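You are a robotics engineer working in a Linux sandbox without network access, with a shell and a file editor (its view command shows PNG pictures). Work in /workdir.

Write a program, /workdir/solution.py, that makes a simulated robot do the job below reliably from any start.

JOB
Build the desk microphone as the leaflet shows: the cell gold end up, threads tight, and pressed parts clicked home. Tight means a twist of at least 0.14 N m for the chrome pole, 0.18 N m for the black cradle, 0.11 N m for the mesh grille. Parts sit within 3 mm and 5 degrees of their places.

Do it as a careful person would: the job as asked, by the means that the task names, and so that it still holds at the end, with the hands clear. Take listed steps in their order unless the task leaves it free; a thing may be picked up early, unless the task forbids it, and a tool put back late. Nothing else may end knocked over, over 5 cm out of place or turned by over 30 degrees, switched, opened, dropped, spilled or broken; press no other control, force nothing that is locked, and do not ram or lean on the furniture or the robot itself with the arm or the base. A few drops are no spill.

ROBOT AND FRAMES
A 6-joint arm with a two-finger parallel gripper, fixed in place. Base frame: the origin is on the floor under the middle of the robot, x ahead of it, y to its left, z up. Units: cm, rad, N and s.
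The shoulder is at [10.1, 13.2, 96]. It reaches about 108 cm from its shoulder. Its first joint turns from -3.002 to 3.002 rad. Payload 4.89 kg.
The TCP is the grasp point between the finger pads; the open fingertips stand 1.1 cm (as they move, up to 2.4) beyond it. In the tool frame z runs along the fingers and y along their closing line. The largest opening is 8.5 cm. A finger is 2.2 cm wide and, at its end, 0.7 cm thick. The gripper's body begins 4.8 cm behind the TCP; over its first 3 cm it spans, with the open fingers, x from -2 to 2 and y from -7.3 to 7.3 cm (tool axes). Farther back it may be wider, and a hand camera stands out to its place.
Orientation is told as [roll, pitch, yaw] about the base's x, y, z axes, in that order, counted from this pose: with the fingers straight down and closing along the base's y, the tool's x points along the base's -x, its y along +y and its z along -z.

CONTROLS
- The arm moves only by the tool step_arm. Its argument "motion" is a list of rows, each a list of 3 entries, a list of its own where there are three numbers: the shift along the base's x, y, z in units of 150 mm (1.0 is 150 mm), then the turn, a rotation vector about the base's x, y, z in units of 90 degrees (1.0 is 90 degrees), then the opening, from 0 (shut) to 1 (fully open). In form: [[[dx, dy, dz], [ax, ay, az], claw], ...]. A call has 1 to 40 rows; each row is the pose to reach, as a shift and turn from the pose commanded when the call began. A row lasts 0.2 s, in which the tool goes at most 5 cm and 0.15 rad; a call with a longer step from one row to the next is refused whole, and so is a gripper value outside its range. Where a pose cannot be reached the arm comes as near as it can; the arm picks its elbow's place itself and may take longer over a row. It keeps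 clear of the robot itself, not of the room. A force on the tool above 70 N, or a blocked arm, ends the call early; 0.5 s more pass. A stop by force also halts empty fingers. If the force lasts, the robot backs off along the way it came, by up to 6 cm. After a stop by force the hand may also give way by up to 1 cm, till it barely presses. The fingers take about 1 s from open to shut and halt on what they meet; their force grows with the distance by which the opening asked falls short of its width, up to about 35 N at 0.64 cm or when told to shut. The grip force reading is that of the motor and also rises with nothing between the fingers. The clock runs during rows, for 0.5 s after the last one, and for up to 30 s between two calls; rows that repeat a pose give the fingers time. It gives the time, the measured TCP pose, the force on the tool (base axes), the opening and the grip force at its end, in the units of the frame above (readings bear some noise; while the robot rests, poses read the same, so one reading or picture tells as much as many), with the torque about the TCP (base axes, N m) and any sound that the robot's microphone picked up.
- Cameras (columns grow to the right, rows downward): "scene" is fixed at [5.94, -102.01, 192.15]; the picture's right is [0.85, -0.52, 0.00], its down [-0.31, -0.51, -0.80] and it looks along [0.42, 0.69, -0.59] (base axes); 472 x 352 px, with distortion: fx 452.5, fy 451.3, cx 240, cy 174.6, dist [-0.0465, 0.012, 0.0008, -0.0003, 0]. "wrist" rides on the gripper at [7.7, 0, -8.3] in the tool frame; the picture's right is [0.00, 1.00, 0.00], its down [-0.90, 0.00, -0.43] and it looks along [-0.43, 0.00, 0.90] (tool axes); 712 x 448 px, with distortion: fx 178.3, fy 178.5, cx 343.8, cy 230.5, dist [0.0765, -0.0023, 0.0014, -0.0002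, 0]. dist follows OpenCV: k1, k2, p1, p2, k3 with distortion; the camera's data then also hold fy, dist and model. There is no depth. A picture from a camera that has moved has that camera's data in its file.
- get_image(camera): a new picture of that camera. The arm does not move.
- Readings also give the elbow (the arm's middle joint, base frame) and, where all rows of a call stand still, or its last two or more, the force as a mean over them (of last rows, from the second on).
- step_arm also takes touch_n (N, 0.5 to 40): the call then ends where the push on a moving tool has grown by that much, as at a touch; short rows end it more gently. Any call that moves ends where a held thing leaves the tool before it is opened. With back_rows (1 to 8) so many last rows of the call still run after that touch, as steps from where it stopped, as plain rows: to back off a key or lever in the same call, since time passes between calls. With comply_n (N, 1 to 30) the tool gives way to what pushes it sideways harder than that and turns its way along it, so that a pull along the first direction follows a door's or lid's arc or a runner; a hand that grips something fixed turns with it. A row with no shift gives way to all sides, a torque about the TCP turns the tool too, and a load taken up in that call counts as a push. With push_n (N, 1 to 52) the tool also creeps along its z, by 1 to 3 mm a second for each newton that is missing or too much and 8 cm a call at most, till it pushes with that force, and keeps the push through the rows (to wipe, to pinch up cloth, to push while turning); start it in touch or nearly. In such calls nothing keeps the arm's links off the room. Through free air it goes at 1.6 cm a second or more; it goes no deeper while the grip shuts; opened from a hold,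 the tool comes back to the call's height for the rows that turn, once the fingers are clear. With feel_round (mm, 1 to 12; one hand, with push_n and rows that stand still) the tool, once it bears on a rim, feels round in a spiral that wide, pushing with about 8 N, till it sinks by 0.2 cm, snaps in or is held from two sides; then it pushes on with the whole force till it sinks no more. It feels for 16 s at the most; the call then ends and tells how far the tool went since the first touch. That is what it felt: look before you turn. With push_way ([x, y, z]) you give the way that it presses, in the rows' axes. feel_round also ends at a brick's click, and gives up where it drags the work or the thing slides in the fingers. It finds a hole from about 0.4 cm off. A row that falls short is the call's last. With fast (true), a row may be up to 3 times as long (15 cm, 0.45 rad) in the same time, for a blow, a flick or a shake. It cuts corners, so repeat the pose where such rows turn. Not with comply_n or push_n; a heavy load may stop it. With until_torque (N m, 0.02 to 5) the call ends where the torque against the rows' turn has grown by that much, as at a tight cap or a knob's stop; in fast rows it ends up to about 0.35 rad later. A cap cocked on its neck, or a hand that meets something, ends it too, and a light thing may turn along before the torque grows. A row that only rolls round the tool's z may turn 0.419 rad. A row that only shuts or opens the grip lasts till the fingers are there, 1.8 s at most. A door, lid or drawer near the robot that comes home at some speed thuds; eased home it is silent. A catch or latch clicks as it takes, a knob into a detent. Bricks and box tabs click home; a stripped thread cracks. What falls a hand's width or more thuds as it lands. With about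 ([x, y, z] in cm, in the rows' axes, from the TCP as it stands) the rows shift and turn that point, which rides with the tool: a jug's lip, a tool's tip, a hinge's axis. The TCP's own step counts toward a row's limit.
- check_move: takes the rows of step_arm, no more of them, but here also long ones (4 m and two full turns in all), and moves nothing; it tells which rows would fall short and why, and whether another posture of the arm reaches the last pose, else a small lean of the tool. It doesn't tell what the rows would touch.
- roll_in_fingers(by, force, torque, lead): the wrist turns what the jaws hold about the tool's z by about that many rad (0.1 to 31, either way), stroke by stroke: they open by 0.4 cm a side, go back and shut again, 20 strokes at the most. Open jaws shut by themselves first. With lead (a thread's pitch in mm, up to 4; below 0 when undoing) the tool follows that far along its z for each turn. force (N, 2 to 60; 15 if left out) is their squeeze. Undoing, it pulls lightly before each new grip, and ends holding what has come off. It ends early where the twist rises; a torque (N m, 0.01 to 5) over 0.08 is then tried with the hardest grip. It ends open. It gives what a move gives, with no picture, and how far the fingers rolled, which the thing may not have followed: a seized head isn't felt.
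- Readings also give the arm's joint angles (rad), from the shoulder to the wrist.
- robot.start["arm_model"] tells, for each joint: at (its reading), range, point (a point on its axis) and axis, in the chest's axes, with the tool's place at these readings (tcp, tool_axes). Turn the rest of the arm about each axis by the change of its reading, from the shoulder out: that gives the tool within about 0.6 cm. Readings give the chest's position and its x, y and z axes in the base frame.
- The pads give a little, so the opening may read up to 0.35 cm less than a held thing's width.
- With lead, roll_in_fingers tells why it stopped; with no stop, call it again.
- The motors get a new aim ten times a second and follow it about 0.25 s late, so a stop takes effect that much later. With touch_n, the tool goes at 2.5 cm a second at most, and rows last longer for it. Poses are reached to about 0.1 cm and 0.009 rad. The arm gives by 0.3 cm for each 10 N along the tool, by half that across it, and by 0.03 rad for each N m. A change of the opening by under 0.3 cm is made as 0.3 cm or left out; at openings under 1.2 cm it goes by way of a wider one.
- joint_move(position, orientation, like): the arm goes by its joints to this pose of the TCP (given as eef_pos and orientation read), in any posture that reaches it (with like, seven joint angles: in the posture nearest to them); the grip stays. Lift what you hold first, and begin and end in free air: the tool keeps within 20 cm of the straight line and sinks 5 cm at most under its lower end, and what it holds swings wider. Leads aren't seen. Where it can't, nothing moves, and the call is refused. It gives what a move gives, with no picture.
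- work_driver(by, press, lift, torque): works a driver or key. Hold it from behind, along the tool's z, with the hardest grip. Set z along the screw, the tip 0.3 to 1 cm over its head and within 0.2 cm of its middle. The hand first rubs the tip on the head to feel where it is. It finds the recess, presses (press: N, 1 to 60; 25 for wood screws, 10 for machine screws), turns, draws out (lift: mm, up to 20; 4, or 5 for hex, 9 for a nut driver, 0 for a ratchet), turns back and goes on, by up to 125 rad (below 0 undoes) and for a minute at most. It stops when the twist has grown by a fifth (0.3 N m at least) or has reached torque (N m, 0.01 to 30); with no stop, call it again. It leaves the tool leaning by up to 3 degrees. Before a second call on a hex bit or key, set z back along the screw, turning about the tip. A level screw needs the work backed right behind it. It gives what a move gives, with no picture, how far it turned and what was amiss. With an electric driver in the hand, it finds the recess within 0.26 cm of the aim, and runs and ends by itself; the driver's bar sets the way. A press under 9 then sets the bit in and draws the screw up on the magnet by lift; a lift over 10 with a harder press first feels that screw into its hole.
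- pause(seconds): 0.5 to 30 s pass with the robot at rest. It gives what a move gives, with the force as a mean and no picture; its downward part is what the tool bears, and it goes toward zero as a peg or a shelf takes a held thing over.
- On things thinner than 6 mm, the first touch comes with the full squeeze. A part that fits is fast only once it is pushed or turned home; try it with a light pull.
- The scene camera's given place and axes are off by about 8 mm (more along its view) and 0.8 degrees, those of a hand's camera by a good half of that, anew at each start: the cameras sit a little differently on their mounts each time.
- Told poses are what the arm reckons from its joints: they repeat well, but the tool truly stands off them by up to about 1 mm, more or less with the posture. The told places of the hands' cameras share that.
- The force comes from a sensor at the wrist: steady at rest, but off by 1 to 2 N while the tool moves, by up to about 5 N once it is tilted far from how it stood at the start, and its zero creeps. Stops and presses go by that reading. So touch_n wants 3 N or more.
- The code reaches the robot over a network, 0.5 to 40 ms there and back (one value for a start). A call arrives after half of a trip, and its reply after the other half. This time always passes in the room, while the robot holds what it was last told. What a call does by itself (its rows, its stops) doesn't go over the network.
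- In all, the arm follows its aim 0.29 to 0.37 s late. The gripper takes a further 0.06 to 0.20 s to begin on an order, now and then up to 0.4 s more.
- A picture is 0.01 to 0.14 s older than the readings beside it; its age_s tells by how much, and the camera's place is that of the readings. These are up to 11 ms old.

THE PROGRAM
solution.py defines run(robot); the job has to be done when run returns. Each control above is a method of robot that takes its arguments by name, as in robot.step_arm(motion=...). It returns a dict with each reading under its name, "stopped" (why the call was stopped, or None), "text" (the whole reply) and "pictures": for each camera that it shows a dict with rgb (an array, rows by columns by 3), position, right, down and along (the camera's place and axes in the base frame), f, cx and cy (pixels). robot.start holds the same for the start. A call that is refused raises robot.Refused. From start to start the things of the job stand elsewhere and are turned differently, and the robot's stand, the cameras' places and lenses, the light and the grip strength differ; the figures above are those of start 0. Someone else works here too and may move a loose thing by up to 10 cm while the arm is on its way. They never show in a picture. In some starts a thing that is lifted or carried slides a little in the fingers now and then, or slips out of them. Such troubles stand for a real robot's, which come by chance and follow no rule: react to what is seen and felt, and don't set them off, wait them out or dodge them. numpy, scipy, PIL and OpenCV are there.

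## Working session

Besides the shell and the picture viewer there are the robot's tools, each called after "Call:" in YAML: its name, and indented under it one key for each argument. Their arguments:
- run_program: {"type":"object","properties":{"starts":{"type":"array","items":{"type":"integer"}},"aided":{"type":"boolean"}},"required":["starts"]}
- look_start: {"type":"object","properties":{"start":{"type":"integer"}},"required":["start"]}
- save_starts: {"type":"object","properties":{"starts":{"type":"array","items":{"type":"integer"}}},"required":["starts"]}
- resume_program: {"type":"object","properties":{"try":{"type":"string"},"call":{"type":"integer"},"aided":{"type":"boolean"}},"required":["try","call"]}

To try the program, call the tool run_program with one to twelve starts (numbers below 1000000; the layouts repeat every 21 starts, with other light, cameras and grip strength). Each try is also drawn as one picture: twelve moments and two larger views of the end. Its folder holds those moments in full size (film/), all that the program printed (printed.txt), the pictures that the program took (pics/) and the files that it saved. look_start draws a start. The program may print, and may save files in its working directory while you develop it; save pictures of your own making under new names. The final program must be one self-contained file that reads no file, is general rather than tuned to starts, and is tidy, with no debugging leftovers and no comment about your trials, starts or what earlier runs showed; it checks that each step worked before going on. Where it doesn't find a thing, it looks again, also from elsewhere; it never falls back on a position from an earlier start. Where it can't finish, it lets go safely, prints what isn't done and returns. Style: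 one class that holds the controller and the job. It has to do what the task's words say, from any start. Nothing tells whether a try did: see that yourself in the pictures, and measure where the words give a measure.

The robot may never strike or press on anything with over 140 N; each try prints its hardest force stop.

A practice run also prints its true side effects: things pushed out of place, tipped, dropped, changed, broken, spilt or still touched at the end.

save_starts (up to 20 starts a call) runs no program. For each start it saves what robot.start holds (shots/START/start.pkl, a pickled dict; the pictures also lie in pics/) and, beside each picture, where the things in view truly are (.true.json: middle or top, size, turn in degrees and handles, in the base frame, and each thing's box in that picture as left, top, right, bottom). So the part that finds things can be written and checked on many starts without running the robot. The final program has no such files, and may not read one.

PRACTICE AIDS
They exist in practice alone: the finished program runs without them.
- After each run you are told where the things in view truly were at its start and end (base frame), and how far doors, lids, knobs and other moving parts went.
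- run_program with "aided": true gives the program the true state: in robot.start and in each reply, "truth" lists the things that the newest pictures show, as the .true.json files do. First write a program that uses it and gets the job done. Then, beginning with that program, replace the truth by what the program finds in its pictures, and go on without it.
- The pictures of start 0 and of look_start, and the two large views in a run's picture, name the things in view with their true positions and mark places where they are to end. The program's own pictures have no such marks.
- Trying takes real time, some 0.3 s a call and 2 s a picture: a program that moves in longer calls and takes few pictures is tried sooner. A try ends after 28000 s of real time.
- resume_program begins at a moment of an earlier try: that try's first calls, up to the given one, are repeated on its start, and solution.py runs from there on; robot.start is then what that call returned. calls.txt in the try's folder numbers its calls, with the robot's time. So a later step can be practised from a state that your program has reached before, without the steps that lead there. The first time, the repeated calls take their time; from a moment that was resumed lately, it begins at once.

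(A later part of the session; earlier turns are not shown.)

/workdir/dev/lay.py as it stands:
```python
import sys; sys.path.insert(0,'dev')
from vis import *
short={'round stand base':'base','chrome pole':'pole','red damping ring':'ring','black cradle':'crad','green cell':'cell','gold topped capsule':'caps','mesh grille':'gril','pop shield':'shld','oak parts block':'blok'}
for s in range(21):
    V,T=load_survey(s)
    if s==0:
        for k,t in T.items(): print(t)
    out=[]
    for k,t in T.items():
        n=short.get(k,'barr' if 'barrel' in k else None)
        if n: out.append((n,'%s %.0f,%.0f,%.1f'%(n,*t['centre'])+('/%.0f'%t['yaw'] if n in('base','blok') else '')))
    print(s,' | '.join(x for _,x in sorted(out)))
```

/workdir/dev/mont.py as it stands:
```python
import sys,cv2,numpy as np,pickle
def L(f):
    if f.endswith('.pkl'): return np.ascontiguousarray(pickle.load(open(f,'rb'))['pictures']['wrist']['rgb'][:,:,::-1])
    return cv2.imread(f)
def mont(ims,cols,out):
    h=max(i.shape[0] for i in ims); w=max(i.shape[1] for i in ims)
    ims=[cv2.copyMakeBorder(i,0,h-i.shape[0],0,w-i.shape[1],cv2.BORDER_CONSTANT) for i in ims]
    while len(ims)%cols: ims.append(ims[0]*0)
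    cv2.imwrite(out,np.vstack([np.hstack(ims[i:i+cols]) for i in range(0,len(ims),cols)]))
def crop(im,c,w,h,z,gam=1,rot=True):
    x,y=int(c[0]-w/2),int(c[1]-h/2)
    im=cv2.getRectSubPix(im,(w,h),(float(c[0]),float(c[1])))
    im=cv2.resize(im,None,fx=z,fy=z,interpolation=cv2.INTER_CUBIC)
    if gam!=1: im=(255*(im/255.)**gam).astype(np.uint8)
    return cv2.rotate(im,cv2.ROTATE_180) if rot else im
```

```bash
cd /workdir; cat src/c_cam.py src/d_fit.py
```

```text
# ---------------------------------------------------------------- pictures

def project(view, points):
    """Pixels of points in the base frame."""
    local = ((points - view.at[:3, 3]) @ view.at[:3, :3]).astype(np.float32)
    depth = np.maximum(local[..., 2], 1e-3)
    x, y = np.clip(local[..., 0] / depth, -3, 3), np.clip(local[..., 1] / depth, -3, 3)
    k1, k2, p1, p2, k3 = view.dist
    r2 = x * x + y * y
    gain = 1 + r2 * (k1 + r2 * (k2 + r2 * k3)) + 2 * (p1 * y + p2 * x)
    fx, fy, cx, cy = view.lens
    return np.stack([fx * (x * gain + p2 * r2) + cx, fy * (y * gain + p1 * r2) + cy], -1)


def sight_lines(view, pixels):
    """Directions of pixels in the camera's frame."""
    fx, fy, cx, cy = view.lens
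    flat = cv2.undistortPointsIter(np.reshape(pixels, (-1, 1, 2)).astype(float), np.array([[fx, 0, cx], [0, fy, cy], [0, 0, 1]]),
                                   np.array(view.dist), None, None, (3, 40, 1e-8))[:, 0]
    return np.c_[flat, np.ones(len(flat))]


def sample(image, pixels):
    """Bilinear values of an image, zero outside it."""
    flat = pixels.reshape(-1, 2).astype(np.float32)
    rows = np.r_[flat, np.zeros((1024 - len(flat) % 1024, 2), np.float32)].reshape(-1, 1024, 2)
    values = cv2.remap(image, rows, None, cv2.INTER_LINEAR).reshape((-1,) + image.shape[2:])
    return values[:len(flat)].reshape(pixels.shape[:-1] + image.shape[2:])


def hidden(view, points, solids):
    """Which points lie behind one of the solids."""
    way = view.at[:3, 3] - points
    reach, way = length(way), unit(way)
    gone, behind = np.full(len(points), 0.3), np.zeros(len(points), bool)
    for _ in range(16):
        gap = distance(solids, points + way * np.minimum(gone, reach)[:, None])
        behind |= gap < -0.08
        gone += np.maximum(gap, 0.35)
    return behind


def outline(view, body, at):
    """Which crease samples of a body show as lines in the picture."""
    eye = (view.at[:3, 3] - at[:3, 3]) @ at[:3, :3]
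    way = eye - body.creases[:, :3]
    one, other = (np.einsum('ij,ij->i', way, body.creases[:, k:k + 3]) > 0 for k in (6, 9))
    return (one != other) | (one & other & (body.creases[:, 13] > 0))


def on_table(view, pixels):
    way = sight_lines(view, pixels) @ view.at[:3, :3].T
    return view.at[:3, 3] + way * ((TABLE - view.at[2, 3]) / np.minimum(way[:, 2], -1e-3))[:, None]


def mask_hand(view, margin):
    """Marks the pixels that the gripper leaves open."""
    view.open = np.ones(view.rgb.shape[:2], np.float32)
    corners = unit(np.array([way for way in product((-1, 0, 1), repeat=3) if any(way)], float))
    balls = hand_balls(view.opening)[:-2]
    for pixels in project(view, carry(view.tool, balls[:, None, :3] + corners * (balls[:, 3, None, None] + margin))):
        cv2.fillConvexPoly(view.open, cv2.convexHull(np.round(pixels).astype(np.int32)), 0)


def develop(view, is_top):
    """Expresses a picture's colours relative to the wooden top, which cancels exposure and colour cast."""
    rgb = cv2.GaussianBlur(view.rgb.astype(np.float32), (0, 0), 0.7)
    pixels = np.mgrid[4:rgb.shape[1]:8, 4:rgb.shape[0]:8].reshape(2, -1).T
    seen = sample(rgb, pixels)
    wooden = uncovered(view, pixels) & (seen[:, 0] > 1.15 * seen[:, 2]) & (seen[:, 0] < 1.55 * seen[:, 1]) & (seen[:, 0] > 45)
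    top = wooden & is_top(on_table(view, pixels))
    rgb /= np.median(seen[next((choice for choice in (top, wooden) if choice.sum() > 30), slice(None))], 0) + 1e-3
    grey = rgb.mean(2, keepdims=True)
    view.tones = grey / np.float32(np.sqrt(3)) + 2 * (rgb - grey)
    colours = np.log(rgb + .08) - np.float32(np.log(1.08))
    colours = colours @ np.float32([[1 / 3, 1, -.5], [1 / 3, 0, 1], [1 / 3, -1, -.5]])
    usual = sum((.7 if name == 'wood' else .3 / len(LOOKS)) * np.exp(log_chance(colours, k)) for k, name in enumerate(LOOKS))
    view.colours = np.dstack([colours, np.log(usual)])


def log_chance(colours, finish):
    look = np.float32(list(LOOKS.values()))[finish]
    off = (colours - look[..., :3]) / look[..., 3:]
    return -4 * np.log1p(np.einsum('...i,...i->...', off, off) / 5) - np.log(look[..., 3:].prod(-1))


def uncovered(view, pixels):
    return sample(view.open, pixels) > 0.99


# ---------------------------------------------------------------- finding things

EDGE_STEP, EDGE_WORTH = 0.3, 12.0


def likeness(view, pixels, finish):
    """Log odds that pixels show the given finishes."""
    seen = sample(view.colours, pixels)
    return np.clip(log_chance(seen[..., :3], finish) - seen[..., 3], -3, 3)


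def faces_seen(view, faces, poses):
    """The places of face samples, the pixels that each covers and its finish; bare metal may mirror the top."""
    points, normals = carry(poses, faces[:, :3]), faces[:, 3:6] @ np.swapaxes(poses[..., :3, :3], -1, -2)
    way = view.at[:3, 3] - points
    facing, finish = np.sum(way * normals, -1), faces[:, 7].astype(int)
    mirrors = np.isin(finish, METALS) & (2 * facing * normals[..., 2] < way[..., 2])
    area = faces[:, 6] * np.maximum(facing, 0) / length(way) ** 3 * view.lens[0] ** 2
    return points, area, np.where(mirrors, FINISHES.index('mirror'), finish)


def marks(view, body, at, solids, count, rng):
    """Samples of the faces and lines of a body that a picture should show, with their weights."""
    solids = solids + placed(body.solids, at)

    def choose(rows, shown):
        shown = np.flatnonzero(shown)
        rows = rows[rng.permutation(shown)[:count]]
        points = carry(at, rows[:, :3])
        keep = uncovered(view, project(view, points)) & ~hidden(view, points, solids)
        return rows[keep], points[keep], len(shown) / max(len(rows), 1)

    faces, _, share = choose(body.faces, faces_seen(view, body.faces, at)[1] > 0)
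    _, area, finish = faces_seen(view, faces, at)
    area *= share
    lines, points, share = choose(body.creases, outline(view, body, at))
    along = (project(view, points + .05 * lines[:, 3:6] @ at[:3, :3].T) - project(view, points)) / .05
    return SimpleNamespace(view=view, faces=faces[:, :3], finish=finish, area=area, lines=lines[:, :3],
                           across=unit(along)[:, ::-1] * [1, -1], span=share * lines[:, 12] * length(along))


def agreement(seen, poses, reach=1.0):
    """How well the colours and the lines of a picture agree with a body at each of the poses."""
    view = seen.view
    colours = likeness(view, project(view, carry(poses, seen.faces)), seen.finish) @ seen.area
    pixels = project(view, carry(poses, seen.lines))
    step = length(sample(view.tones, pixels + reach * seen.across) - sample(view.tones, pixels - reach * seen.across))
    return colours, (step / (step + EDGE_STEP)) @ seen.span


def freedoms(shifts=(), turns=()):
    return np.array([np.r_[shift, 0, 0, 0] for shift in shifts] + [np.r_[0, 0, 0, vector] for vector in turns])


def on_top(shift, yaw):
    """The freedom of a thing that rests on the top."""
    return freedoms([shift * X, shift * Y], [yaw * Z])


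def middle(body, at):
    return at[..., :3, 3] + body.height / 2 * at[..., :3, 2]


def fit(views, body, at, freedom, solids=(), count=160, rounds=10):
    """The pose near a guess that agrees best with the pictures.

    Each row of freedom is a likely error of the guess: a shift and a turn about the body's middle.
    """
    rng = np.random.default_rng(0)
    pivot, best, spread = middle(body, at), np.zeros(len(freedom)), np.eye(len(freedom))

    def moved(amounts):
        change = amounts @ freedom
        axes = turn(change[..., 3:])
        return pose(pivot + change[..., :3] - axes @ pivot, axes) @ at

    seen = [marks(view, body, at, list(solids), count, rng) for view in views]
    for stage in range(rounds):
        if stage == rounds // 2:
            seen = [marks(view, body, moved(best), list(solids), count, rng) for view in views]
        tries = rng.multivariate_normal(np.zeros(len(best)), spread, 10 * len(best) + 10)
        tries = best + np.r_[tries, -tries]
        poses, reach = moved(tries), 2.0 if stage < rounds // 3 else 1.0
        score = sum(colours + EDGE_WORTH / reach * lines for colours, lines in (agreement(one, poses, reach) for one in seen))
        elite = tries[np.argsort(-score)[:len(tries) // 7]]
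        spread = .25 * spread + .75 * (elite - best).T @ (elite - best) / len(elite)
        best = elite.mean(0)
    at = moved(best)
    colours, lines = np.sum([agreement(one, at) for one in seen], 0)
    area, span = sum(one.area.sum() for one in seen), sum(one.span.sum() for one in seen)
    return SimpleNamespace(at=at, score=colours + EDGE_WORTH * lines, area=area, colour=colours / max(area, 1),
                           lines=lines / max(span, 1))


def rests(name, yaws):
    """The ways in which a thing can rest over the origin, each in so many turns as matter."""
    body, spin = SHAPES[name], pose(0 * Z, about(Z, np.arange(yaws) * 2 * np.pi / yaws))
    upright = pose(.8 * Z if name == 'shield' else 0 * Z)
    ways = [spin @ upright if name in ('block', 'magazines', 'shield') else upright[None]]
    if name in ('pole', 'cradle', 'barrel', 'cell', 'capsule', 'grille', 'shield'):
        ways.append(spin @ pose((-body.heart, 0, body.radius), about(Y, np.pi / 2)))
    if name in ('cradle', 'barrel', 'cell', 'capsule', 'grille'):
        ways.append(pose([body.height * Z], about(X, np.pi)))
    return ways


def candidates(views, name, spots, solids):
    """Resting poses of a thing over those spots where the pictures show its colours."""
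    body, poses = SHAPES[name], []
    spots, around = spots[distance(solids, spots + .3 * Z) > 0], about(Z, np.arange(4) * np.pi / 2) @ X * (body.radius + 1.5)

    def shows(view, points):
        pixels = project(view, points)
        return uncovered(view, pixels) * np.max([likeness(view, pixels, k) for k in set(body.faces[:, 7].astype(int))], 0)

    for way in rests(name, 16):
        hearts = spots + carry(way[0], body.heart * Z[None])[0]
        promise = sum(shows(view, hearts) - shows(view, hearts[:, None] + around).mean(1) / 3 for view in views)
        poses.extend((pose(spots[np.argsort(-promise)[:6000 // len(way)]])[:, None] @ way).reshape(-1, 4, 4))
    points = carry(np.reshape(poses, (-1, 4, 4)), body.faces[::len(body.faces) // 16, :3])
    low = points[..., 2:] < TABLE + 3
    return np.reshape(poses, (-1, 4, 4))[np.sum(distance(solids, np.where(low, points * [1, 1, 0] + (TABLE + .4) * Z, points)) < -.2, 1) < 4]


def best_apart(poses, body, most):
    """The leading poses, but only so many from each hand's breadth of the top."""
    counts, keep = {}, []
    for cell in map(tuple, middle(body, poses)[:, :2] // 5):
        counts[cell] = counts.get(cell, 0) + 1
        keep.append(counts[cell] <= most)
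    return poses[np.array(keep, bool)]


def search(views, body, poses, solids):
    """The best fit among many rough poses, if there is any."""
    rng, found = np.random.default_rng(0), []
    for count in (30, 200):
        faces = body.faces[rng.choice(len(body.faces), count, p=body.faces[:, 6] / body.faces[:, 6].sum())]
        scores = np.zeros(len(poses))
        for view in views:
            points, area, finish = faces_seen(view, faces, poses)
            pixels = project(view, points)
            scores += np.sum(area / faces[:, 6] * uncovered(view, pixels) * likeness(view, pixels, finish), 1)
        poses = best_apart(poses[np.argsort(-scores)], body, 60)[:800]
    while len(poses) and len(found) < 6:
        found.append(fit(views, body, poses[0], on_top(.4 + body.radius / 20, .15), solids, 100, 6))
        poses = poses[(length(middle(body, poses) - middle(body, poses[0])) > 3) | (abs(poses[:, :3, 2] @ poses[0, :3, 2]) < .7)]
    if not found:
        return None
    best = max(found, key=lambda one: (one.colour + 8 * one.lines) * one.area ** .2).at
    turned_round = pose(middle(body, best)) @ pose(0 * Z, about(Z, np.pi)) @ shifted(best, -middle(body, best))
    return max((fit(views, body, at, on_top(.3 + body.radius / 50, .05), solids) for at in (best, turned_round)),
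               key=lambda one: one.score)


def spots_on(at, half_depth, half_width, step):
    """A grid of points about the origin of a level frame."""
    return carry(at, np.mgrid[-half_depth:half_depth:step, -half_width:half_width:step, 0:1].reshape(3, -1).T)


def bareness(views, points):
    """Mean log odds that the pictures show bare wood at points of the top."""
    seen = [(uncovered(view, pixels), likeness(view, pixels, 0)) for view in views for pixels in [project(view, points)]]
    return (sum(shown * odds for shown, odds in seen) - 1) / (sum(shown for shown, _ in seen) + .3)


def find_top(views, leaflet):
    """The wooden top as a flat box, from the steps in the pictures at its front edge and ends."""
    frames = leaflet @ pose(-15 * X, about(Z, np.arange(-.2, .2, .015)))
    maps = bareness(views, spots_on(frames, 30, 90, .5)).reshape(-1, 120, 360)
    across = maps[:, :, 100:280].mean(2)
    k, front = np.unravel_index(np.argmax(across[:, 2:60] - across[:, :58]), (len(frames), 58))
    right, left = np.flatnonzero(np.percentile(maps[k, front + 3:front + 25], 70, axis=0) > -1.3)[[0, -1]] / 2 - 90
    front, back = (front + 1) / 2 - 30, 25
    return solid(frames[k] @ pose(((front + back) / 2, (left + right) / 2, 0)), (back - front) / 2, 0, (left - right) / 2)


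def calibrated(views, things, mount):
    """The hand camera's offset from its told place that makes the pictures of things agree."""
    names, sightings = list(things), []
    for view, (k, name) in product(views, enumerate(names)):
        body, at = SHAPES[name], things[name]
        others = [one for other in names if other != name for one in placed(SHAPES[other].solids, things[other])]
        way = middle(body, at) - view.at[:3, 3]
        across = unit(np.cross(way, view.at[:3, 1]))
        found = fit([view], body, at, freedoms([.25 * across, .25 * unit(np.cross(way, across))]), others, rounds=8)
        whole = faces_seen(view, body.faces, at)[1].sum()
        if found.area > .7 * whole and found.colour > .8:
            sightings.append((view.told, unit((middle(body, found.at) - view.at[:3, 3]) @ view.at[:3, :3]), k))
    if len(sightings) < 12:
        return mount
    told, ways, which = (np.array(column) for column in zip(*sightings))
    places = np.array([middle(SHAPES[name], things[name]) for name in names])

    def misses(x):
        eyes = told @ pose(x[:3], turn(x[3:6]))
        points = places + np.c_[x[6:].reshape(-1, 2), np.zeros(len(names))]
        seen = unit(np.einsum('ni,nij->nj', points[which] - eyes[:, :3, 3], eyes[:, :3, :3]))
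        return np.r_[(seen - ways).ravel() / .002, x[:3] / .5, x[3:6] / .01, x[6:]]

    x = least_squares(misses, np.zeros(6 + 2 * len(names)), loss='soft_l1').x
    return pose(x[:3], turn(x[3:6]))
```

```bash
cd /workdir; cat src/e_plan.py; cat dev/dv.py; cat dev/t8.py dev/t7.py dev/rec.py
```

```text
# ---------------------------------------------------------------- planning

OPEN = 8.5


def room(tools, opening, solids, load=(), floor=.15):
    """The least clearance of arm, hand and load from the solids at each tool pose; negative where it won't do.

    The load is a list of points in the tool frame. Balls grow with their distance from the fingers.
    """
    tools = np.asarray(tools)
    joints, hand = joints_for(tools), hand_balls(opening)
    balls = np.r_[hand + np.outer(np.maximum(length(hand[:, :3]) - 5, 0), [0, 0, 0, .05]), np.c_[np.reshape(load, (-1, 3)), np.zeros(len(load))]]
    usable = within_range(joints) & (np.min(tools[..., 2, :3] @ balls[:len(hand), :3].T - balls[:len(hand), 3], -1) + tools[..., 2, 3] > TABLE + floor)
    arm = arm_at(joints[usable])[1]
    points = np.concatenate([carry(tools[usable], balls[:, :3]), arm], -2)
    gaps = distance(solids, points) - np.r_[balls[:, 3], np.full(arm.shape[-2], ARM_RADIUS + 1)]
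    result = np.full(usable.shape, -9.0)
    result[usable] = np.minimum(np.minimum(gaps.min(-1), arm[..., 2].min(-1) - TABLE - ARM_RADIUS - 1), points[..., 2].min(-1) - TABLE + 9 * (floor < .5))
    return result


def rotation_between(start, end):
    return Rotation.from_matrix(np.reshape(end[..., :3, :3] @ np.swapaxes(start[..., :3, :3], -1, -2), (-1, 3, 3))).as_rotvec()


def straight(start, end, step, angle_step=.12):
    """Poses at even steps along a line, the end included."""
    shift, swing = end[:3, 3] - start[:3, 3], rotation_between(start, end)[0]
    count = int(max(length(shift) / step, length(swing) / angle_step)) + 1
    share = np.arange(1, count + 1)[:, None] / count
    return pose(start[:3, 3] + share * shift, turn(share * swing) @ start[:3, :3])


def through(stations):
    """Tool poses, a row's step apart, as the joints go evenly from station to station."""
    poses = []
    for start, end in zip(stations, stations[1:]):
        fine = arm_at(np.linspace(start, end, 9))[0]
        steps = max(length(np.diff(fine[:, :3, 3], axis=0)).max() / 2.5, length(rotation_between(fine[:-1], fine[1:])).max() / .125)
        poses.extend(arm_at(np.linspace(start, end, int(8 * steps) + 2)[1:])[0])
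    return np.array(poses)


def route(start, goal, clearance):
    """A clear way between tool poses, as low and direct as can be, or None."""
    rng, ends = np.random.default_rng(0), np.array([start, goal])
    inward = unit((SHOULDER - ends[:, :3, 3]) * [1, 1, 0])
    rise = ends[:, 2, 3].max() - ends[:, 2, 3]

    def detours():
        yield []
        for back, up in sorted(product((0, 6, 14, 24), (0, 3, 7, 12, 18, 25, 32)), key=lambda way: 2 * way[0] + way[1]):
            yield joints_for(shifted(ends, np.outer(rise + up, Z) + back * inward))
        for _ in range(250):
            up = rng.uniform(0, 25)
            lifted = joints_for(shifted(ends, np.outer(rng.uniform(0, up, 2), Z) + rng.uniform(-1, 8, (2, 1)) * inward))
            between = shifted(arm_at(lifted[0] + rng.random(6) * (lifted[1] - lifted[0]))[0], up * Z + rng.uniform(0, 20) * inward[0])
            yield lifted[0], joints_for(between), lifted[1]

    at_ends, best, best_gap = clearance(ends), None, -9
    for count, stations in enumerate(detours()):
        if not all(map(within_range, stations)):
            continue
        poses = through([joints_for(start), *stations, joints_for(goal)])
        away = length(poses[:, None, :3, 3] - ends[:, :3, 3])
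        gaps, ramp = clearance(poses), np.min(at_ends + .2 * away, 1)
        if np.all(gaps > np.minimum(ramp - .25, 2)):
            return poses
        if np.min(gaps - np.minimum(ramp - .25, .4)) > best_gap:
            best, best_gap = poses, np.min(gaps - np.minimum(ramp - .25, .4))
        if count > 60 and best_gap > .3:
            break
    return best if best_gap > 0 else None


def grasp(part, pitch, height, depth):
    """The tool's pose in a part's frame with the fingertips so deep past that height of its axis."""
    axes = hand_axes(0, pitch)
    return pose(height * Z + (depth - fingertip(part.width)) * axes[:, 2], axes)


def contact(part, tool):
    """How long a stretch of the part lies between the pads."""
    points = carry(np.linalg.inv(tool), np.outer(np.arange(*part.stretch, .05), Z)) - fingertip(part.width) * Z
    return .05 * np.sum((abs(points[:, 0]) < PAD_HALF_WIDTH) & (points[:, 2] < 0) & (points[:, 2] > -PAD_LENGTH))


def spins(count):
    return pose(0 * Z, about(Z, np.arange(count) * 2 * np.pi / count))


def upright(at):
    return at[..., 2, 2] > .95
"""dev helpers on top of the program's modules"""
import sys,pickle,glob,time
sys.path.insert(0,'/workdir/dev')
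from mont import mont,crop
for _f in sorted(glob.glob('/workdir/src/[a-z]_*.py')): exec(compile(open(_f).read(),_f,'exec'))
np.set_printoptions(precision=2,suppress=True,linewidth=190)
FIX=pickle.load(open('/workdir/data/fix.pkl','rb'))
NAMES={'round stand base':'base','chrome pole':'pole','red damping ring':'ring','black cradle':'cradle','green cell':'cell','gold topped capsule':'capsule','mesh grille':'grille','pop shield':'shield','oak parts block':'block','microphone barrel':'barrel','leaflet':'leaflet','fern':'fern','pen pot':'pens'}
def rawview(pic,fix):
    told=pose(pic['position'],np.stack([pic['right'],pic['down'],pic['along']],1))
    return SimpleNamespace(rgb=pic['rgb'],told=told,at=told@pose(fix[:3],turn(fix[3:6])),dist=[float(x) for x in pic['dist']],lens=[float(pic[k]) for k in('f','fy','cx','cy')])
def overlay(v,items,centre=None,half=6,size=340,gam=0.65):
    """items: (body,pose)"""
    b,at=items[0]; c=carry(at,np.array([[0,0,b.height/2]]))[0] if centre is None else np.array(centre,float)
    q=project(v,c); w=half*v.lens[0]/((c-v.at[:3,3])@v.at[:3,2]); z=size/(2*w)
    M=np.array([[z,0,size/2-z*q[0]],[0,z,size/2-z*q[1]]],float)
    im=cv2.warpAffine(np.ascontiguousarray(v.rgb[:,:,::-1]),M,(size,size),flags=cv2.INTER_CUBIC); im=(255*(im/255.)**gam).astype(np.uint8)
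    for b,at in items:
        P=carry(at,b.creases[outline(v,b,at),:3]); P=P[~hidden(v,P,placed(b.solids,at))]
        for a in project(v,P)*z+M[:,2]:
            if np.abs(a).max()<5000: cv2.circle(im,(int(a[0]*8),int(a[1]*8)),7,(0,255,0),-1,cv2.LINE_AA,3)
    return im
def survey(s):
    log=pickle.load(open(f'/workdir/data/survey{s}.pkl','rb')); P=[]; T={}
    for n,kw,o in log:
        for t in o.get('truth',[]):
            if t['name'] in NAMES: T[NAMES[t['name']]]=t
        if 'eef_pos' in o: last=o
        if n=='get_image': P.append((o['pictures']['wrist'],last))
    return P,T
def lying(c,yaw,b): 
    R=about(Z,yaw)@about(Y,np.pi/2); return pose(np.array([c[0],c[1],TABLE+b.radius])-R[:,2]*b.height/2,R)
def tool_of(r): return pose(r['eef_pos'],Rotation.from_euler('xyz',r['orientation']).as_matrix()@hand_axes(0))
def table_frame(T):
    f=T['fern']; R=about(Z,(f['yaw']+90)*DEGREE); o=np.array(f['centre'])+R@[6.2,-40,0]; o[2]=TABLE
    return pose(o,R)
def devview(pic,r,fix,desk):
    v=rawview(pic,fix); v.tool=tool_of(r); v.opening=r['opening']; mask_hand(v,.15); inv=np.linalg.inv(desk)
    def top(p):
        q=carry(inv,p); return (q[:,0]>-29)&(q[:,0]<-10)&(np.abs(q[:,1])<45)
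    develop(v,top); return v
def upright(t,dy=0): return pose([*t['centre'][:2],t['foot_top_z'][0]],about(Z,(t['yaw']+dy)*DEGREE))
from dv import *
W=pickle.load(open('../data/poses.pkl','rb')); M={}
O1=['base','fern','magazines','cradle','capsule','ring']; O2=['shield','pen pot','block','barrel','grille','cell','pole']
def sol(Th,but=None): return [x for k,a in Th.items() if k!=but for x in placed(SHAPES[k].solids,a)]
def bulk(Th): return [x for k,a in Th.items() for x in placed(SHAPES[k].bulk,a)]
for s in eval(sys.argv[1]):
    P,T=survey(s); A=W[s]; t0=time.time(); L=A['leaflet']
    V=[devview(p,r,np.zeros(6),L) for p,r in P[1:]]
    top=find_top(V,L); d=np.linalg.inv(table_frame(T))@top[0]
    Th={'leaflet':L}; F={}; mount=np.eye(4)
    for O in O1,O2:
        for n in O:
            b=SHAPES[n]; spots=spots_on(top[0],top[1],top[2]-5,max(.6,b.radius/4))
            if n=='block': spots=spots[length(spots-Th['shield'][:3,3])<7]
            f=search(V,b,candidates(V,n,spots,bulk(Th)),sol(Th)); Th[n]=f.at; F[n]=f
        mount=calibrated(V,{k:Th[k] for k in('base','barrel','cradle','grille','capsule','ring','cell','pole') if k in Th},mount)
        for v in V: v.at=v.told@mount; mask_hand(v,.1)
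        for n in F: F[n]=fit(V,SHAPES[n],Th[n],on_top(.2,.05),sol(Th,n)); Th[n]=F[n].at
    M[s]=mount; out=[]
    for n in F:
        e=(middle(SHAPES[n],Th[n])-(T[n]['centre'] if n in T else middle(SHAPES[n],A[n])))[:2]; a=np.degrees(np.arccos(np.clip(Th[n][:3,2]@A[n][:3,2],-1,1)))
        if a>4 or length(e)>(3 if n in('fern','magazines') else .35) or F[n].colour<1.2 or F[n].lines<.3*(n not in('pen pot','magazines')): out.append('%s %.0f%s(%.1f/%.0f)'%(n[:3],10*length(e),'!%.0f'%a if a>4 else '',F[n].colour,100*F[n].lines))
    print(s,'top x %.1f..%.1f y %.1f..%.1f yaw %.1f'%(d[0,3]-top[1],d[0,3]+top[1],d[1,3]-top[2],d[1,3]+top[2],heading(d[:3,0])/DEGREE),' '.join(out),'| %.0f'%(time.time()-t0),flush=True)
from dv import *
W=pickle.load(open('../data/poses.pkl','rb')); M={}
def grid(at,x0,x1,y0,y1,d): return carry(at,np.array([(x,y,0) for x in np.arange(x0,x1,d) for y in np.arange(y0,y1,d)]))
for s in eval(sys.argv[1]):
    P,T=survey(s); A=W[s]; t0=time.time()
    sc=pickle.load(open(f'../data/survey{s}.pkl','rb'))[0][2]['pictures']['scene']; aim=sc['position']+(80-sc['position'][2])/sc['along'][2]*sc['along']
    v=rawview(P[0][0],np.zeros(6)); v.tool=tool_of(P[0][1]); v.opening=8.5; mask_hand(v,.5); develop(v,lambda p: length(p-aim)<25)
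    b=heading(aim-SHOULDER); f=search([v],SHAPES['leaflet'],pose(grid(pose(aim,about(Z,b)),-10,50,-45,45,2)[:,None],about(Z,b+np.arange(-.7,.7,.08))).reshape(-1,4,4),[])
    d=np.linalg.inv(A['leaflet'])@f.at
    print(s,'leaflet',d[:2,3],round(heading(d[:3,0])/DEGREE,1),round(f.colour,2),round(f.lines,2),round(time.time()-t0,1))
import pickle, time
class Rec:
    """dev only: logs every reply"""
    def __init__(s,r):
        s.r=r; s.start=r.start; s.Refused=r.Refused; s.log=[('start',{},r.start)]
    def __getattr__(s,n):
        f=getattr(s.r,n)
        def g(**kw):
            o=f(**kw); s.log.append((n,kw,o)); return o
        return g
    def save(s): pickle.dump(s.log,open('log.pkl','wb'))
```

```bash
cd /workdir; cat dev/exlib.py; cat solution.py | tail -120; python dev/lay.py
```

```text
import numpy as np, pickle, time
from scipy.spatial.transform import Rotation as Rot
R0=np.diag([-1.,1,-1])
def ori2R(o): return Rot.from_euler('xyz',o).as_matrix()@R0
def R2ori(R): return Rot.from_matrix(R@R0).as_euler('xyz')
def rv(v): return Rot.from_rotvec(np.array(v,float)).as_matrix()
CAMP=np.array([7.7,0,-8.2])
class Arm:
    def __init__(s,robot):
        s.r=robot; s.last=robot.start
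        s.p=np.array(s.last['eef_pos'],float); s.R=ori2R(s.last['orientation']); s.g=min(1,s.last['opening']/8.5); s.n=0
    def rows(s,p,R,g,step=4.5,astep=0.14):
        d=np.array(p,float)-s.p; w=Rot.from_matrix(R@s.R.T).as_rotvec()
        n=max(1,int(np.ceil(max(np.linalg.norm(d)/step,np.linalg.norm(w)/astep))))
        return [[list(d*k/n/15),list(w*k/n/(np.pi/2)),g] for k in range(1,n+1)]
    def go(s,p=None,R=None,g=None,step=4.5,astep=0.14,hold=0,free=True,**kw):
        p=s.p if p is None else np.array(p,float); R=s.R if R is None else R; g=s.g if g is None else g
        if free and np.linalg.norm(p-s.p)>3: s.sync()
        rows=s.rows(p,R,g,step,astep)
        if len(rows)+hold>40:
            s.go((s.p+p)/2,rv(Rot.from_matrix(R@s.R.T).as_rotvec()/2)@s.R,g,step,astep,**kw)
            if s.last['stopped']: return s.last
            return s.go(p,R,g,step,astep,hold,free,**kw)
        if not kw and hold==0: hold=min(3,40-len(rows))
        rows+= [rows[-1]]*hold
        s.last=s.r.step_arm(motion=rows,**kw); s.g=g
        if s.last['stopped'] or 'push_n' in kw or 'comply_n' in kw:
            s.sync()
        else: s.p=p; s.R=R
        e=np.linalg.norm(np.array(s.last['eef_pos'])-p)
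        if e>0.3 and not s.last['stopped'] and 'push_n' not in kw: print('go',np.round(p,2),'err',round(e,2))
        return s.last
    def sync(s):
        s.p=np.array(s.last['eef_pos'],float); s.R=ori2R(s.last['orientation'])
    def pic(s,name,cam='wrist'):
        r=s.r.get_image(camera=cam)
        pickle.dump(r,open(f'{name}.pkl','wb'))
        return r
def tip(w): return 1.1+np.sqrt(5.75**2-(3.7-(8.5-w)/2)**2)-4.4
def down(yaw=0,pitch=0): return rv([0,0,np.radians(yaw)])@rv([0,-np.radians(pitch),0])@R0
def frame(x,z): return np.stack([x,np.cross(z,x),z],1)
UPV=np.array([0,0,1.])
def say(tag,r,full=False):
    known=('time_s','eef_pos','orientation','contact_force','wrist_torque','opening','grip_force','joint','elbow','chest')
    txt=' | '.join(l for l in r['text'].split('\n') if not l.startswith(known))
    print(tag,'t%.0f'%r['time_s'],r['eef_pos'],r['orientation'],'F',r['contact_force'],'T',r['wrist_torque'],'w',r['opening'],r['grip_force'],txt.replace('the force on the tool changed by as much as was asked; the commanded pose now lies on the row\'s line, as far along as the tool got','touch')); return
    extra={k:v for k,v in r.items() if k not in('eef_pos','orientation','contact_force','wrist_torque','opening','grip_force','joint angles','elbow','chest position','chest axes','pictures','text','truth','time_s','joints allow a turn about the tool\'s z of') and v is not None}
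    print(tag,'t%.0f'%r['time_s'],r['eef_pos'],'F',r['contact_force'],'T',r['wrist_torque'],'w',r['opening'],r['grip_force'],extra)
def grip(a,w):
    a.g=min(1,w/8.5); a.last=a.r.step_arm(motion=[[[0,0,0],[0,0,0],a.g]])
    if w>0: a.sync()
    return a.last
def tru(a,*names,cam='wrist'):
    r=a.r.get_image(camera=cam)
    for t in r.get('truth',[]):
        if any(n in t['name'] for n in names): print('   ',t['name'],t['centre'],'yaw',t['yaw'],'tilt',t['tilt'],t['foot_top_z'],{k:v for k,v in t.items() if k not in('name','centre','yaw','tilt','foot_top_z','size')})
    return r
def dirv(a): return np.array([np.cos(np.radians(a)),np.sin(np.radians(a)),0])
def where(a,name):
    r=a.r.get_image(camera='wrist')
    for t in r['truth']:
        if name in t['name']: print('   ',t['name'],t['centre'],t['yaw'],t['tilt'],t['foot_top_z']); return np.array(t['centre'])
import numpy as np, pickle, time
from scipy.spatial.transform import Rotation as Rot
R0=np.diag([-1.,1,-1])
def ori2R(o): return Rot.from_euler('xyz',o).as_matrix()@R0
def R2ori(R): return Rot.from_matrix(R@R0).as_euler('xyz')
def rv(v): return Rot.from_rotvec(np.array(v,float)).as_matrix()
CAMP=np.array([7.7,0,-8.2])
class Arm:
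    def __init__(s,robot):
        s.r=robot; s.last=robot.start
        s.p=np.array(s.last['eef_pos'],float); s.R=ori2R(s.last['orientation']); s.g=min(1,s.last['opening']/8.5); s.n=0
    def rows(s,p,R,g,step=4.5,astep=0.14):
        d=np.array(p,float)-s.p; w=Rot.from_matrix(R@s.R.T).as_rotvec()
        n=max(1,int(np.ceil(max(np.linalg.norm(d)/step,np.linalg.norm(w)/astep))))
        return [[list(d*k/n/15),list(w*k/n/(np.pi/2)),g] for k in range(1,n+1)]
    def go(s,p=None,R=None,g=None,step=4.5,astep=0.14,hold=0,free=True,**kw):
        p=s.p if p is None else np.array(p,float); R=s.R if R is None else R; g=s.g if g is None else g
        if free and np.linalg.norm(p-s.p)>3: s.sync()
        rows=s.rows(p,R,g,step,astep)
        if len(rows)+hold>40:
            s.go((s.p+p)/2,rv(Rot.from_matrix(R@s.R.T).as_rotvec()/2)@s.R,g,step,astep,**kw)
            if s.last['stopped']: return s.last
            return s.go(p,R,g,step,astep,hold,free,**kw)
        if not kw and hold==0: hold=min(3,40-len(rows))
        rows+= [rows[-1]]*hold
        s.last=s.r.step_arm(motion=rows,**kw); s.g=g
        if s.last['stopped'] or 'push_n' in kw or 'comply_n' in kw:
            s.sync()
        else: s.p=p; s.R=R
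        e=np.linalg.norm(np.array(s.last['eef_pos'])-p)
        if e>0.3 and not s.last['stopped'] and 'push_n' not in kw: print('go',np.round(p,2),'err',round(e,2))
        return s.last
    def sync(s):
        s.p=np.array(s.last['eef_pos'],float); s.R=ori2R(s.last['orientation'])
    def pic(s,name,cam='wrist'):
        r=s.r.get_image(camera=cam)
        pickle.dump(r,open(f'{name}.pkl','wb'))
        return r
def tip(w): return 1.1+np.sqrt(5.75**2-(3.7-(8.5-w)/2)**2)-4.4
def down(yaw=0,pitch=0): return rv([0,0,np.radians(yaw)])@rv([0,-np.radians(pitch),0])@R0
def frame(x,z): return np.stack([x,np.cross(z,x),z],1)
UPV=np.array([0,0,1.])
def say(tag,r,full=False):
    known=('time_s','eef_pos','orientation','contact_force','wrist_torque','opening','grip_force','joint','elbow','chest')
    txt=' | '.join(l for l in r['text'].split('\n') if not l.startswith(known))
    print(tag,'t%.0f'%r['time_s'],r['eef_pos'],r['orientation'],'F',r['contact_force'],'T',r['wrist_torque'],'w',r['opening'],r['grip_force'],txt.replace('the force on the tool changed by as much as was asked; the commanded pose now lies on the row\'s line, as far along as the tool got','touch')); return
    extra={k:v for k,v in r.items() if k not in('eef_pos','orientation','contact_force','wrist_torque','opening','grip_force','joint angles','elbow','chest position','chest axes','pictures','text','truth','time_s','joints allow a turn about the tool\'s z of') and v is not None}
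    print(tag,'t%.0f'%r['time_s'],r['eef_pos'],'F',r['contact_force'],'T',r['wrist_torque'],'w',r['opening'],r['grip_force'],extra)
def grip(a,w):
    a.g=min(1,w/8.5); a.last=a.r.step_arm(motion=[[[0,0,0],[0,0,0],a.g]])
    if w>0: a.sync()
    return a.last
def tru(a,*names,cam='wrist'):
    r=a.r.get_image(camera=cam)
    for t in r.get('truth',[]):
        if any(n in t['name'] for n in names): print('   ',t['name'],t['centre'],'yaw',t['yaw'],'tilt',t['tilt'],t['foot_top_z'],{k:v for k,v in t.items() if k not in('name','centre','yaw','tilt','foot_top_z','size')})
    return r
def dirv(a): return np.array([np.cos(np.radians(a)),np.sin(np.radians(a)),0])
def where(a,name):
    r=a.r.get_image(camera='wrist')
    for t in r['truth']:
        if name in t['name']: print('   ',t['name'],t['centre'],t['yaw'],t['tilt'],t['foot_top_z']); return np.array(t['centre'])
import numpy as np
SH=np.array([6.,0,96.]); UP,FORE,SIDE,LINK,HAND=42.5,39.2,13.4,10.0,24.2
def ik(p,R):
    p=np.atleast_2d(p); R=R.reshape(-1,3,3); z=R[:,:,2]
    W=p-HAND*z-SH
    rho=np.hypot(W[:,0],W[:,1])
    q1=np.arctan2(W[:,1],W[:,0])-np.arcsin(np.clip(SIDE/rho,-1,1))
    e=np.stack([np.cos(q1),np.sin(q1),0*q1],1); n=np.stack([-np.sin(q1),np.cos(q1),0*q1],1)
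    u=np.cross(z,n); u/=np.linalg.norm(u,axis=1,keepdims=True)
    W1=W-LINK*u; a=(W1*e).sum(1); h=W1[:,2]; d=np.hypot(a,h)
    c=np.clip((d*d-UP**2-FORE**2)/(2*UP*FORE),-1,1); q3=np.arccos(c)
    q2=np.arctan2(a,h)-np.arctan2(FORE*np.sin(q3),UP+FORE*c)
    q4=q2+q3-np.arctan2((u*e).sum(1),u[:,2])+np.pi/2
    q5=np.arccos((z*n).sum(1))
    q6=np.arctan2((R[:,:,1]*u).sum(1),-(R[:,:,0]*u).sum(1))
    return np.stack([q1,q2,q3,q4,q5,q6],1),d
def fk(q):
    q=np.atleast_2d(q); q1,q2,q3,q4,q5,q6=[q[:,i,None] for i in range(6)]; up=np.array([0,0,1.])
    e=np.concatenate([np.cos(q1),np.sin(q1),0*q1],1); n=np.cross(up,e)
    d=lambda a: np.sin(a)*e+np.cos(a)*up
    u=d(q2+q3-q4+np.pi/2); z=np.cos(q5)*n+np.sin(q5)*np.cross(n,u); w=np.cross(z,u)
    p=SH+UP*d(q2)+FORE*d(q2+q3)+SIDE*n+LINK*u+HAND*z
    return p,np.stack([-np.sin(q6)*w-np.cos(q6)*u,np.sin(q6)*u-np.cos(q6)*w,z],2)
def goj(a,p,R):
    a.sync(); qa=ik(a.p,a.R)[0][0]; qb=ik(np.array(p,float),R)[0][0]; n=int(max(np.abs(qb-qa).sum()/0.12,np.linalg.norm(a.p-p)/3))+1
    P,Rs=fk(qa+np.linspace(0,1,n+1)[1:,None]*(qb-qa))
    for i in range(0,n,18):
        rows=[[list((x-a.p)/15),list(Rot.from_matrix(M@a.R.T).as_rotvec()/(np.pi/2)),a.g] for x,M in zip(P[i:i+18],Rs[i:i+18])]
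        a.last=a.r.step_arm(motion=rows+rows[-1:]*3); a.p=P[i:i+18][-1]; a.R=Rs[i:i+18][-1]
        if a.last['stopped']: print('goj',a.last['stopped'])
import pickle, time
class Rec:
    """dev only: logs every reply"""
    def __init__(s,r):
        s.r=r; s.start=r.start; s.Refused=r.Refused; s.log=[('start',{},r.start)]
    def __getattr__(s,n):
        f=getattr(s.r,n)
        def g(**kw):
            o=f(**kw); s.log.append((n,kw,o)); return o
        return g
    def save(s): pickle.dump(s.log,open('log.pkl','wb'))
def run(robot):
    robot=Rec(robot); a=Arm(robot); s=np.sqrt(.5)
    try:
        S=np.array([78.45,-17.4]); a.go([S[0],S[1],112],down(91),3/8.5); a.go([S[0],S[1],109]); a.pic('over'); a.go([S[0],S[1],103.0],touch_n=4); say('g',grip(a,0)); tru(a,'shield','block'); a.pic('held')
        say('lift',a.go(a.p+[0,0,4],step=1)); tru(a,'shield','block'); a.pic('lifted')
        a.go([78.0,8,107],down(-7),step=2); a.go([77.94,10.39,106.0],step=1); tru(a,'shield','base'); a.pic('hover')
        say('touch',a.go([77.94,10.39,103],step=.15,touch_n=4)); tru(a,'shield'); a.pic('touch')
        for f in (6,10,14,18,22):
            r=a.go(hold=6,push_n=f); say('p%d'%f,r); tru(a,'shield')
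            if 'heard' in r['text']: break
        say('unload',a.go(hold=8,push_n=1)); grip(a,3); a.go(a.p+[0,0,5]); tru(a,'shield','base')
    finally: robot.save()
{'name': 'round stand base', 'centre': [78.6, 12.9, 81.7], 'size': [14.0, 14.0, 3.4], 'yaw': -103.0, 'tilt': 0, 'foot_top_z': [80.0, 83.4]}
{'name': 'red damping ring', 'centre': [70.6, -0.2, 80.4], 'size': [3.2, 3.2, 0.9], 'yaw': 167.0, 'tilt': 0, 'foot_top_z': [80.0, 80.9]}
{'name': 'green cell', 'centre': [84.7, -0.9, 82.5], 'size': [1.4, 1.4, 5.0], 'yaw': -77.0, 'tilt': 0, 'foot_top_z': [80.0, 85.0]}
{'name': 'chrome pole', 'centre': [89.2, -16.2, 81.1], 'size': [2.2, 2.2, 7.9], 'yaw': 122.0, 'tilt': 90, 'foot_top_z': [80.0, 82.2]}
{'name': 'black cradle', 'centre': [81.7, 26.4, 82.1], 'size': [4.8, 4.8, 4.2], 'yaw': 34.0, 'tilt': 0, 'foot_top_z': [80.0, 84.2]}
{'name': 'microphone barrel', 'centre': [85.1, 41.7, 81.9], 'size': [3.8, 3.8, 8.6], 'yaw': -100.0, 'tilt': 90, 'foot_top_z': [80.0, 83.8]}
{'name': 'gold topped capsule', 'centre': [73.6, 25.5, 81.5], 'size': [2.8, 2.8, 3.0], 'yaw': 141.0, 'tilt': 0, 'foot_top_z': [80.0, 83.0]}
{'name': 'mesh grille', 'centre': [74.4, 49.1, 82.1], 'size': [4.3, 4.3, 5.3], 'yaw': 155.0, 'tilt': 90, 'foot_top_z': [80.0, 84.3]}
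{'name': 'pop shield', 'centre': [76.3, -9.8, 92.1], 'size': [1.6, 8.0, 22.7], 'yaw': 1.0, 'tilt': 0, 'foot_top_z': [80.8, 103.5]}
{'name': 'oak parts block', 'centre': [76.3, -4.6, 81.1], 'size': [15.0, 4.4, 2.2], 'yaw': -89.0, 'tilt': 0, 'foot_top_z': [80.0, 82.2]}
{'name': 'pencil', 'centre': [102.8, -11.5, 88.9], 'size': [17.2, 0.8, 0.8], 'yaw': 150.0, 'tilt': 96, 'foot_top_z': [80.3, 97.5]}
{'name': 'leaflet', 'centre': [99.9, 19.3, 93.3], 'size': [42.0, 19.3, 26.5], 'yaw': -89.0, 'tilt': 0, 'foot_top_z': [80.0, 106.5]}
{'name': 'fern', 'centre': [93.0, 58.0, 91.9], 'size': [23.5, 23.5, 23.8], 'yaw': -90.0, 'tilt': 0, 'foot_top_z': [80.0, 103.8]}
{'name': 'pen', 'centre': [102.5, -8.6, 87.5], 'size': [14.2, 1.2, 1.0], 'yaw': -152.0, 'tilt': 91, 'foot_top_z': [80.3, 94.6]}
{'name': 'marker pen', 'centre': [100.3, -8.3, 87.1], 'size': [13.5, 2.0, 1.8], 'yaw': 17.0, 'tilt': 90, 'foot_top_z': [80.4, 93.9]}
0 barr 85,42,81.9 | base 79,13,81.7/-103 | blok 76,-5,81.1/-89 | caps 74,26,81.5 | cell 85,-1,82.5 | crad 82,26,82.1 | gril 74,49,82.1 | pole 89,-16,81.1 | ring 71,-0,80.4 | shld 76,-10,92.1
1 barr 86,32,81.9 | base 83,10,81.7/174 | blok 83,-14,81.1/-90 | caps 79,22,81.5 | cell 79,-24,82.5 | crad 88,22,82.1 | gril 79,40,82.1 | pole 92,-16,81.1 | ring 80,-2,80.4 | shld 83,-19,92.1
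2 barr 75,32,81.9 | base 80,6,81.7/-87 | blok 76,-17,81.1/-90 | caps 73,24,81.5 | cell 70,-19,82.5 | crad 84,29,82.1 | gril 84,19,82.1 | pole 91,-27,81.1 | ring 91,-16,80.4 | shld 77,-23,92.1
3 barr 79,39,81.9 | base 79,16,81.7/-97 | blok 78,-12,81.1/-89 | caps 72,37,81.5 | cell 72,3,82.5 | crad 74,29,82.1 | gril 82,29,82.1 | pole 83,2,81.1 | ring 88,-8,80.4 | shld 78,-17,92.1
4 barr 80,29,84.3 | base 85,17,81.7/-87 | blok 79,-11,81.1/-91 | caps 83,35,81.5 | cell 83,0,82.5 | crad 89,33,82.1 | gril 80,43,82.1 | pole 91,3,81.1 | ring 77,3,80.4 | shld 79,-16,92.1
5 barr 86,42,81.9 | base 83,17,81.7/11 | blok 82,-4,81.1/-89 | caps 76,41,81.5 | cell 77,5,82.5 | crad 79,33,82.1 | gril 88,32,82.1 | pole 75,-5,81.1 | ring 88,4,80.4 | shld 82,-9,92.1
6 barr 78,51,81.9 | base 80,21,81.7/-95 | blok 78,-4,81.1/-86 | caps 79,43,81.5 | cell 84,-12,82.5 | crad 86,44,82.1 | gril 82,35,82.1 | pole 73,9,81.1 | ring 88,-4,80.4 | shld 79,-10,92.1
7 barr 93,37,81.9 | base 88,12,81.7/-82 | blok 86,-10,81.1/-97 | caps 84,38,81.5 | cell 91,-14,82.5 | crad 83,25,82.1 | gril 91,29,82.6 | pole 99,-11,81.1 | ring 95,-24,80.4 | shld 85,-16,92.1
8 barr 85,29,81.9 | base 80,3,81.7/-96 | blok 79,-23,81.1/-95 | caps 85,15,81.5 | cell 87,-8,82.5 | crad 75,23,82.1 | gril 75,36,82.1 | pole 80,-10,81.1 | ring 72,-12,80.4 | shld 79,-28,92.1
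9 barr 86,41,81.9 | base 84,10,81.7/-99 | blok 85,-8,81.1/-94 | caps 86,23,81.5 | cell 80,-19,82.5 | crad 82,49,82.1 | gril 87,32,82.1 | pole 79,-10,81.1 | ring 92,-12,80.4 | shld 85,-13,92.1
10 barr 80,41,81.9 | base 82,15,81.7/67 | blok 83,-12,81.1/-92 | caps 86,39,81.5 | cell 102,-19,82.5 | crad 76,-1,82.1 | gril 88,29,82.1 | pole 75,-8,81.1 | ring 94,-7,80.4 | shld 83,-17,92.1
11 barr 70,41,81.9 | base 78,11,81.7/14 | blok 78,-12,81.1/-91 | caps 73,32,81.5 | cell 79,-2,82.5 | crad 75,24,82.1 | gril 82,33,82.1 | pole 72,-10,81.1 | ring 85,-10,80.4 | shld 78,-18,92.1
12 barr 81,35,81.9 | base 79,10,81.7/-77 | blok 74,-18,81.1/-90 | caps 70,22,81.5 | cell 75,-7,82.5 | crad 73,44,82.1 | gril 80,26,82.1 | pole 85,-8,81.1 | ring 73,31,80.4 | shld 74,-23,92.1
13 barr 83,44,81.9 | base 80,16,81.7/-91 | blok 75,-4,81.1/-107 | caps 74,48,81.5 | cell 83,-3,82.5 | crad 73,38,82.1 | gril 80,35,82.6 | pole 82,7,81.1 | ring 88,-7,80.4 | shld 74,-9,92.1
14 barr 80,42,81.9 | base 83,8,81.7/-94 | blok 79,-18,81.1/-97 | caps 82,25,81.5 | cell 82,-6,82.5 | crad 85,33,82.1 | gril 90,22,82.1 | pole 84,-6,81.1 | ring 91,-7,80.5 | shld 79,-23,92.1
15 barr 81,35,81.9 | base 81,6,81.7/-90 | blok 74,-12,81.1/-84 | caps 74,17,81.5 | cell 92,-19,82.5 | crad 79,26,82.1 | gril 83,18,82.1 | pole 88,-20,81.1 | ring 83,-8,80.4 | shld 74,-17,92.1
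16 barr 93,25,84.3 | base 89,6,81.7/-100 | blok 84,-21,81.1/-94 | caps 87,30,81.5 | cell 80,-8,82.5 | crad 82,20,82.1 | gril 91,18,82.6 | pole 91,-14,81.1 | ring 91,-26,80.4 | shld 84,-26,92.1
17 barr 35,83,81.9 | base 48,64,81.7/-54 | blok 65,49,81.1/-29 | caps 28,73,81.5 | cell 73,54,82.5 | crad 40,75,82.1 | gril 24,83,82.1 | pole 61,37,81.1 | ring 56,47,80.4 | shld 69,47,92.1
18 barr 84,43,81.9 | base 89,13,81.7/-154 | blok 88,-8,81.1/-90 | caps 83,34,81.5 | cell 95,-11,82.5 | crad 84,26,82.1 | gril 94,28,82.6 | pole 95,-2,81.1 | ring 82,0,80.4 | shld 88,-14,92.1
19 barr 83,42,81.9 | base 90,11,81.7/-79 | blok 88,-14,81.1/-81 | caps 89,35,81.5 | cell 95,-16,82.5 | crad 84,26,82.1 | gril 92,29,82.1 | pole 88,-3,81.1 | ring 95,-7,80.4 | shld 89,-19,92.1
20 barr 76,38,81.9 | base 80,17,81.7/-87 | blok 79,-1,81.1/-89 | caps 72,48,81.5 | cell 74,-12,82.5 | crad 76,28,82.1 | gril 84,30,82.1 | pole 78,-20,81.1 | ring 88,-10,80.4 | shld 79,-6,92.1
```

View /workdir/start0/pics/000_scene.png

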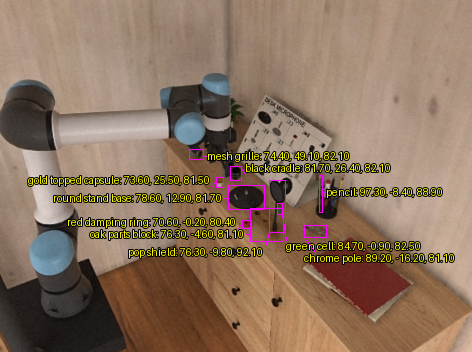

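```bash
cd /workdir; tail -60 dev/ex2.py | cut -c1-260; echo ------; tail -40 dev/ex3.py | cut -c1-260
```

```text
def run(robot):
    a=Arm(robot)
    a.go([62,10,118],R0); r=a.pic('over'); 
    T={t['name']:t for t in r['truth']}; print(T)
    for t in robot.start['truth']: T.setdefault(t['name'],t)
    def view(name,c,yaw,pitch,dist,off=15):
        # camera sees point c at `off` degrees above its axis
        R=rv([0,0,np.radians(yaw)])@rv([0,-np.radians(pitch),0])@R0
        an=np.radians(25.5-off)
        d=R@np.array([-np.sin(an),0,np.cos(an)])
        cp=np.array(c)-d*dist
        p=cp-R@CAMP
        a.go(p,R); a.pic(name)
    b=T['round stand base']['centre']
    a.go([70,10,105],R0)
    for yaw in (-60,0,60):
        view(f'base_{yaw}',b,yaw,0,16)
    view('base_side',[b[0],b[1],82],0,55,15,25)
    view('base_side2',[b[0],b[1],82],0,75,13,25)
    a.go([70,10,105],R0)
    for n in ('mesh grille','black cradle','microphone barrel','gold topped capsule'):
        c=T[n]['centre']; k=n.split()[-1]
        view(k+'_top',c,0,0,15,22)
        view(k+'_obl',c,0,40,13,25)
        view(k+'_obl2',c,40,50,14,25)
        view(k+'_obl3',c,-40,50,14,25)
        view(k+'_top2',c,0,0,15,22)
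    a.go([62,10,105],R0)
    a.go([58,-10,100],R0)
    for n in ('green cell',):
        c=T[n]['centre']; k=n.split()[-1]
        view(k+'_obl',c,0,60,13,25)
    view('block',[76.5,-17,82],0,40,18,25)
    view('shield',[76.6,-22.6,92],0,70,22,25)
    view('shield2',[76.6,-22.6,85],0,80,14,15)
    view('shield3',[76.6,-22.6,99],0,80,14,15)
    a.go(a.p+[-5,0,0])
    view('shield4',[76.6,-22.6,96],-70,80,18,15)
    a.go(a.p+[0,0,20])
    a.go([80,-12,120],R0)
    view('ring',T['red damping ring']['centre'],0,0,28,0)
    view('pole',T['chrome pole']['centre'],0,0,36,0)
------
def run(robot):
    robot=Rec(robot); a=Arm(robot)
    sc=robot.start['pictures']['scene']; aim=sc['position']+(83-sc['position'][2])/sc['along'][2]*sc['along']
    b=np.arctan2(aim[1],aim[0]-6)
    a.go([6+55*np.cos(b),55*np.sin(b),122],rv([0,0,b])@rv([0,-0.45,0])@R0,1)
    r=robot.get_image(camera='wrist')
    T={t['name']:t for t in r['truth']}
    def view(c,yaw,pitch,roll=0):
        R=Z@rv([0,0,np.radians(yaw)])@rv([0,-np.radians(pitch),0])@rv([np.radians(roll),0,0])@R0
        cp=np.array([L[0],L[1],0])+Z@np.array(c,float); p=cp-R@CAMP
        while ik(p,R)[1][0]>80: p=p-np.array([p[0]-6,p[1],0])/np.hypot(p[0]-6,p[1])
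        a.go(p,R); return robot.get_image(camera='wrist')
    B=np.array(T['round stand base']['centre']); yaw=np.arctan2(B[1],B[0]-6)-np.radians(9)
    if abs(yaw)<0.2: yaw=0
    Z=rv([0,0,yaw]); L=B+Z@[20,0,0]
    view((-48,6,108),0,45)
    view((-32,32,118),-10,15)
    view((-24,34,118),-70,0)
    view((-32,5,118),0,15)
    view((-32,-28,118),10,15)
    view((-24,-36,118),70,0)
    view((-26,-15,118),0,0)
    view((-26,22,114),0,-5)
    robot.save()
```

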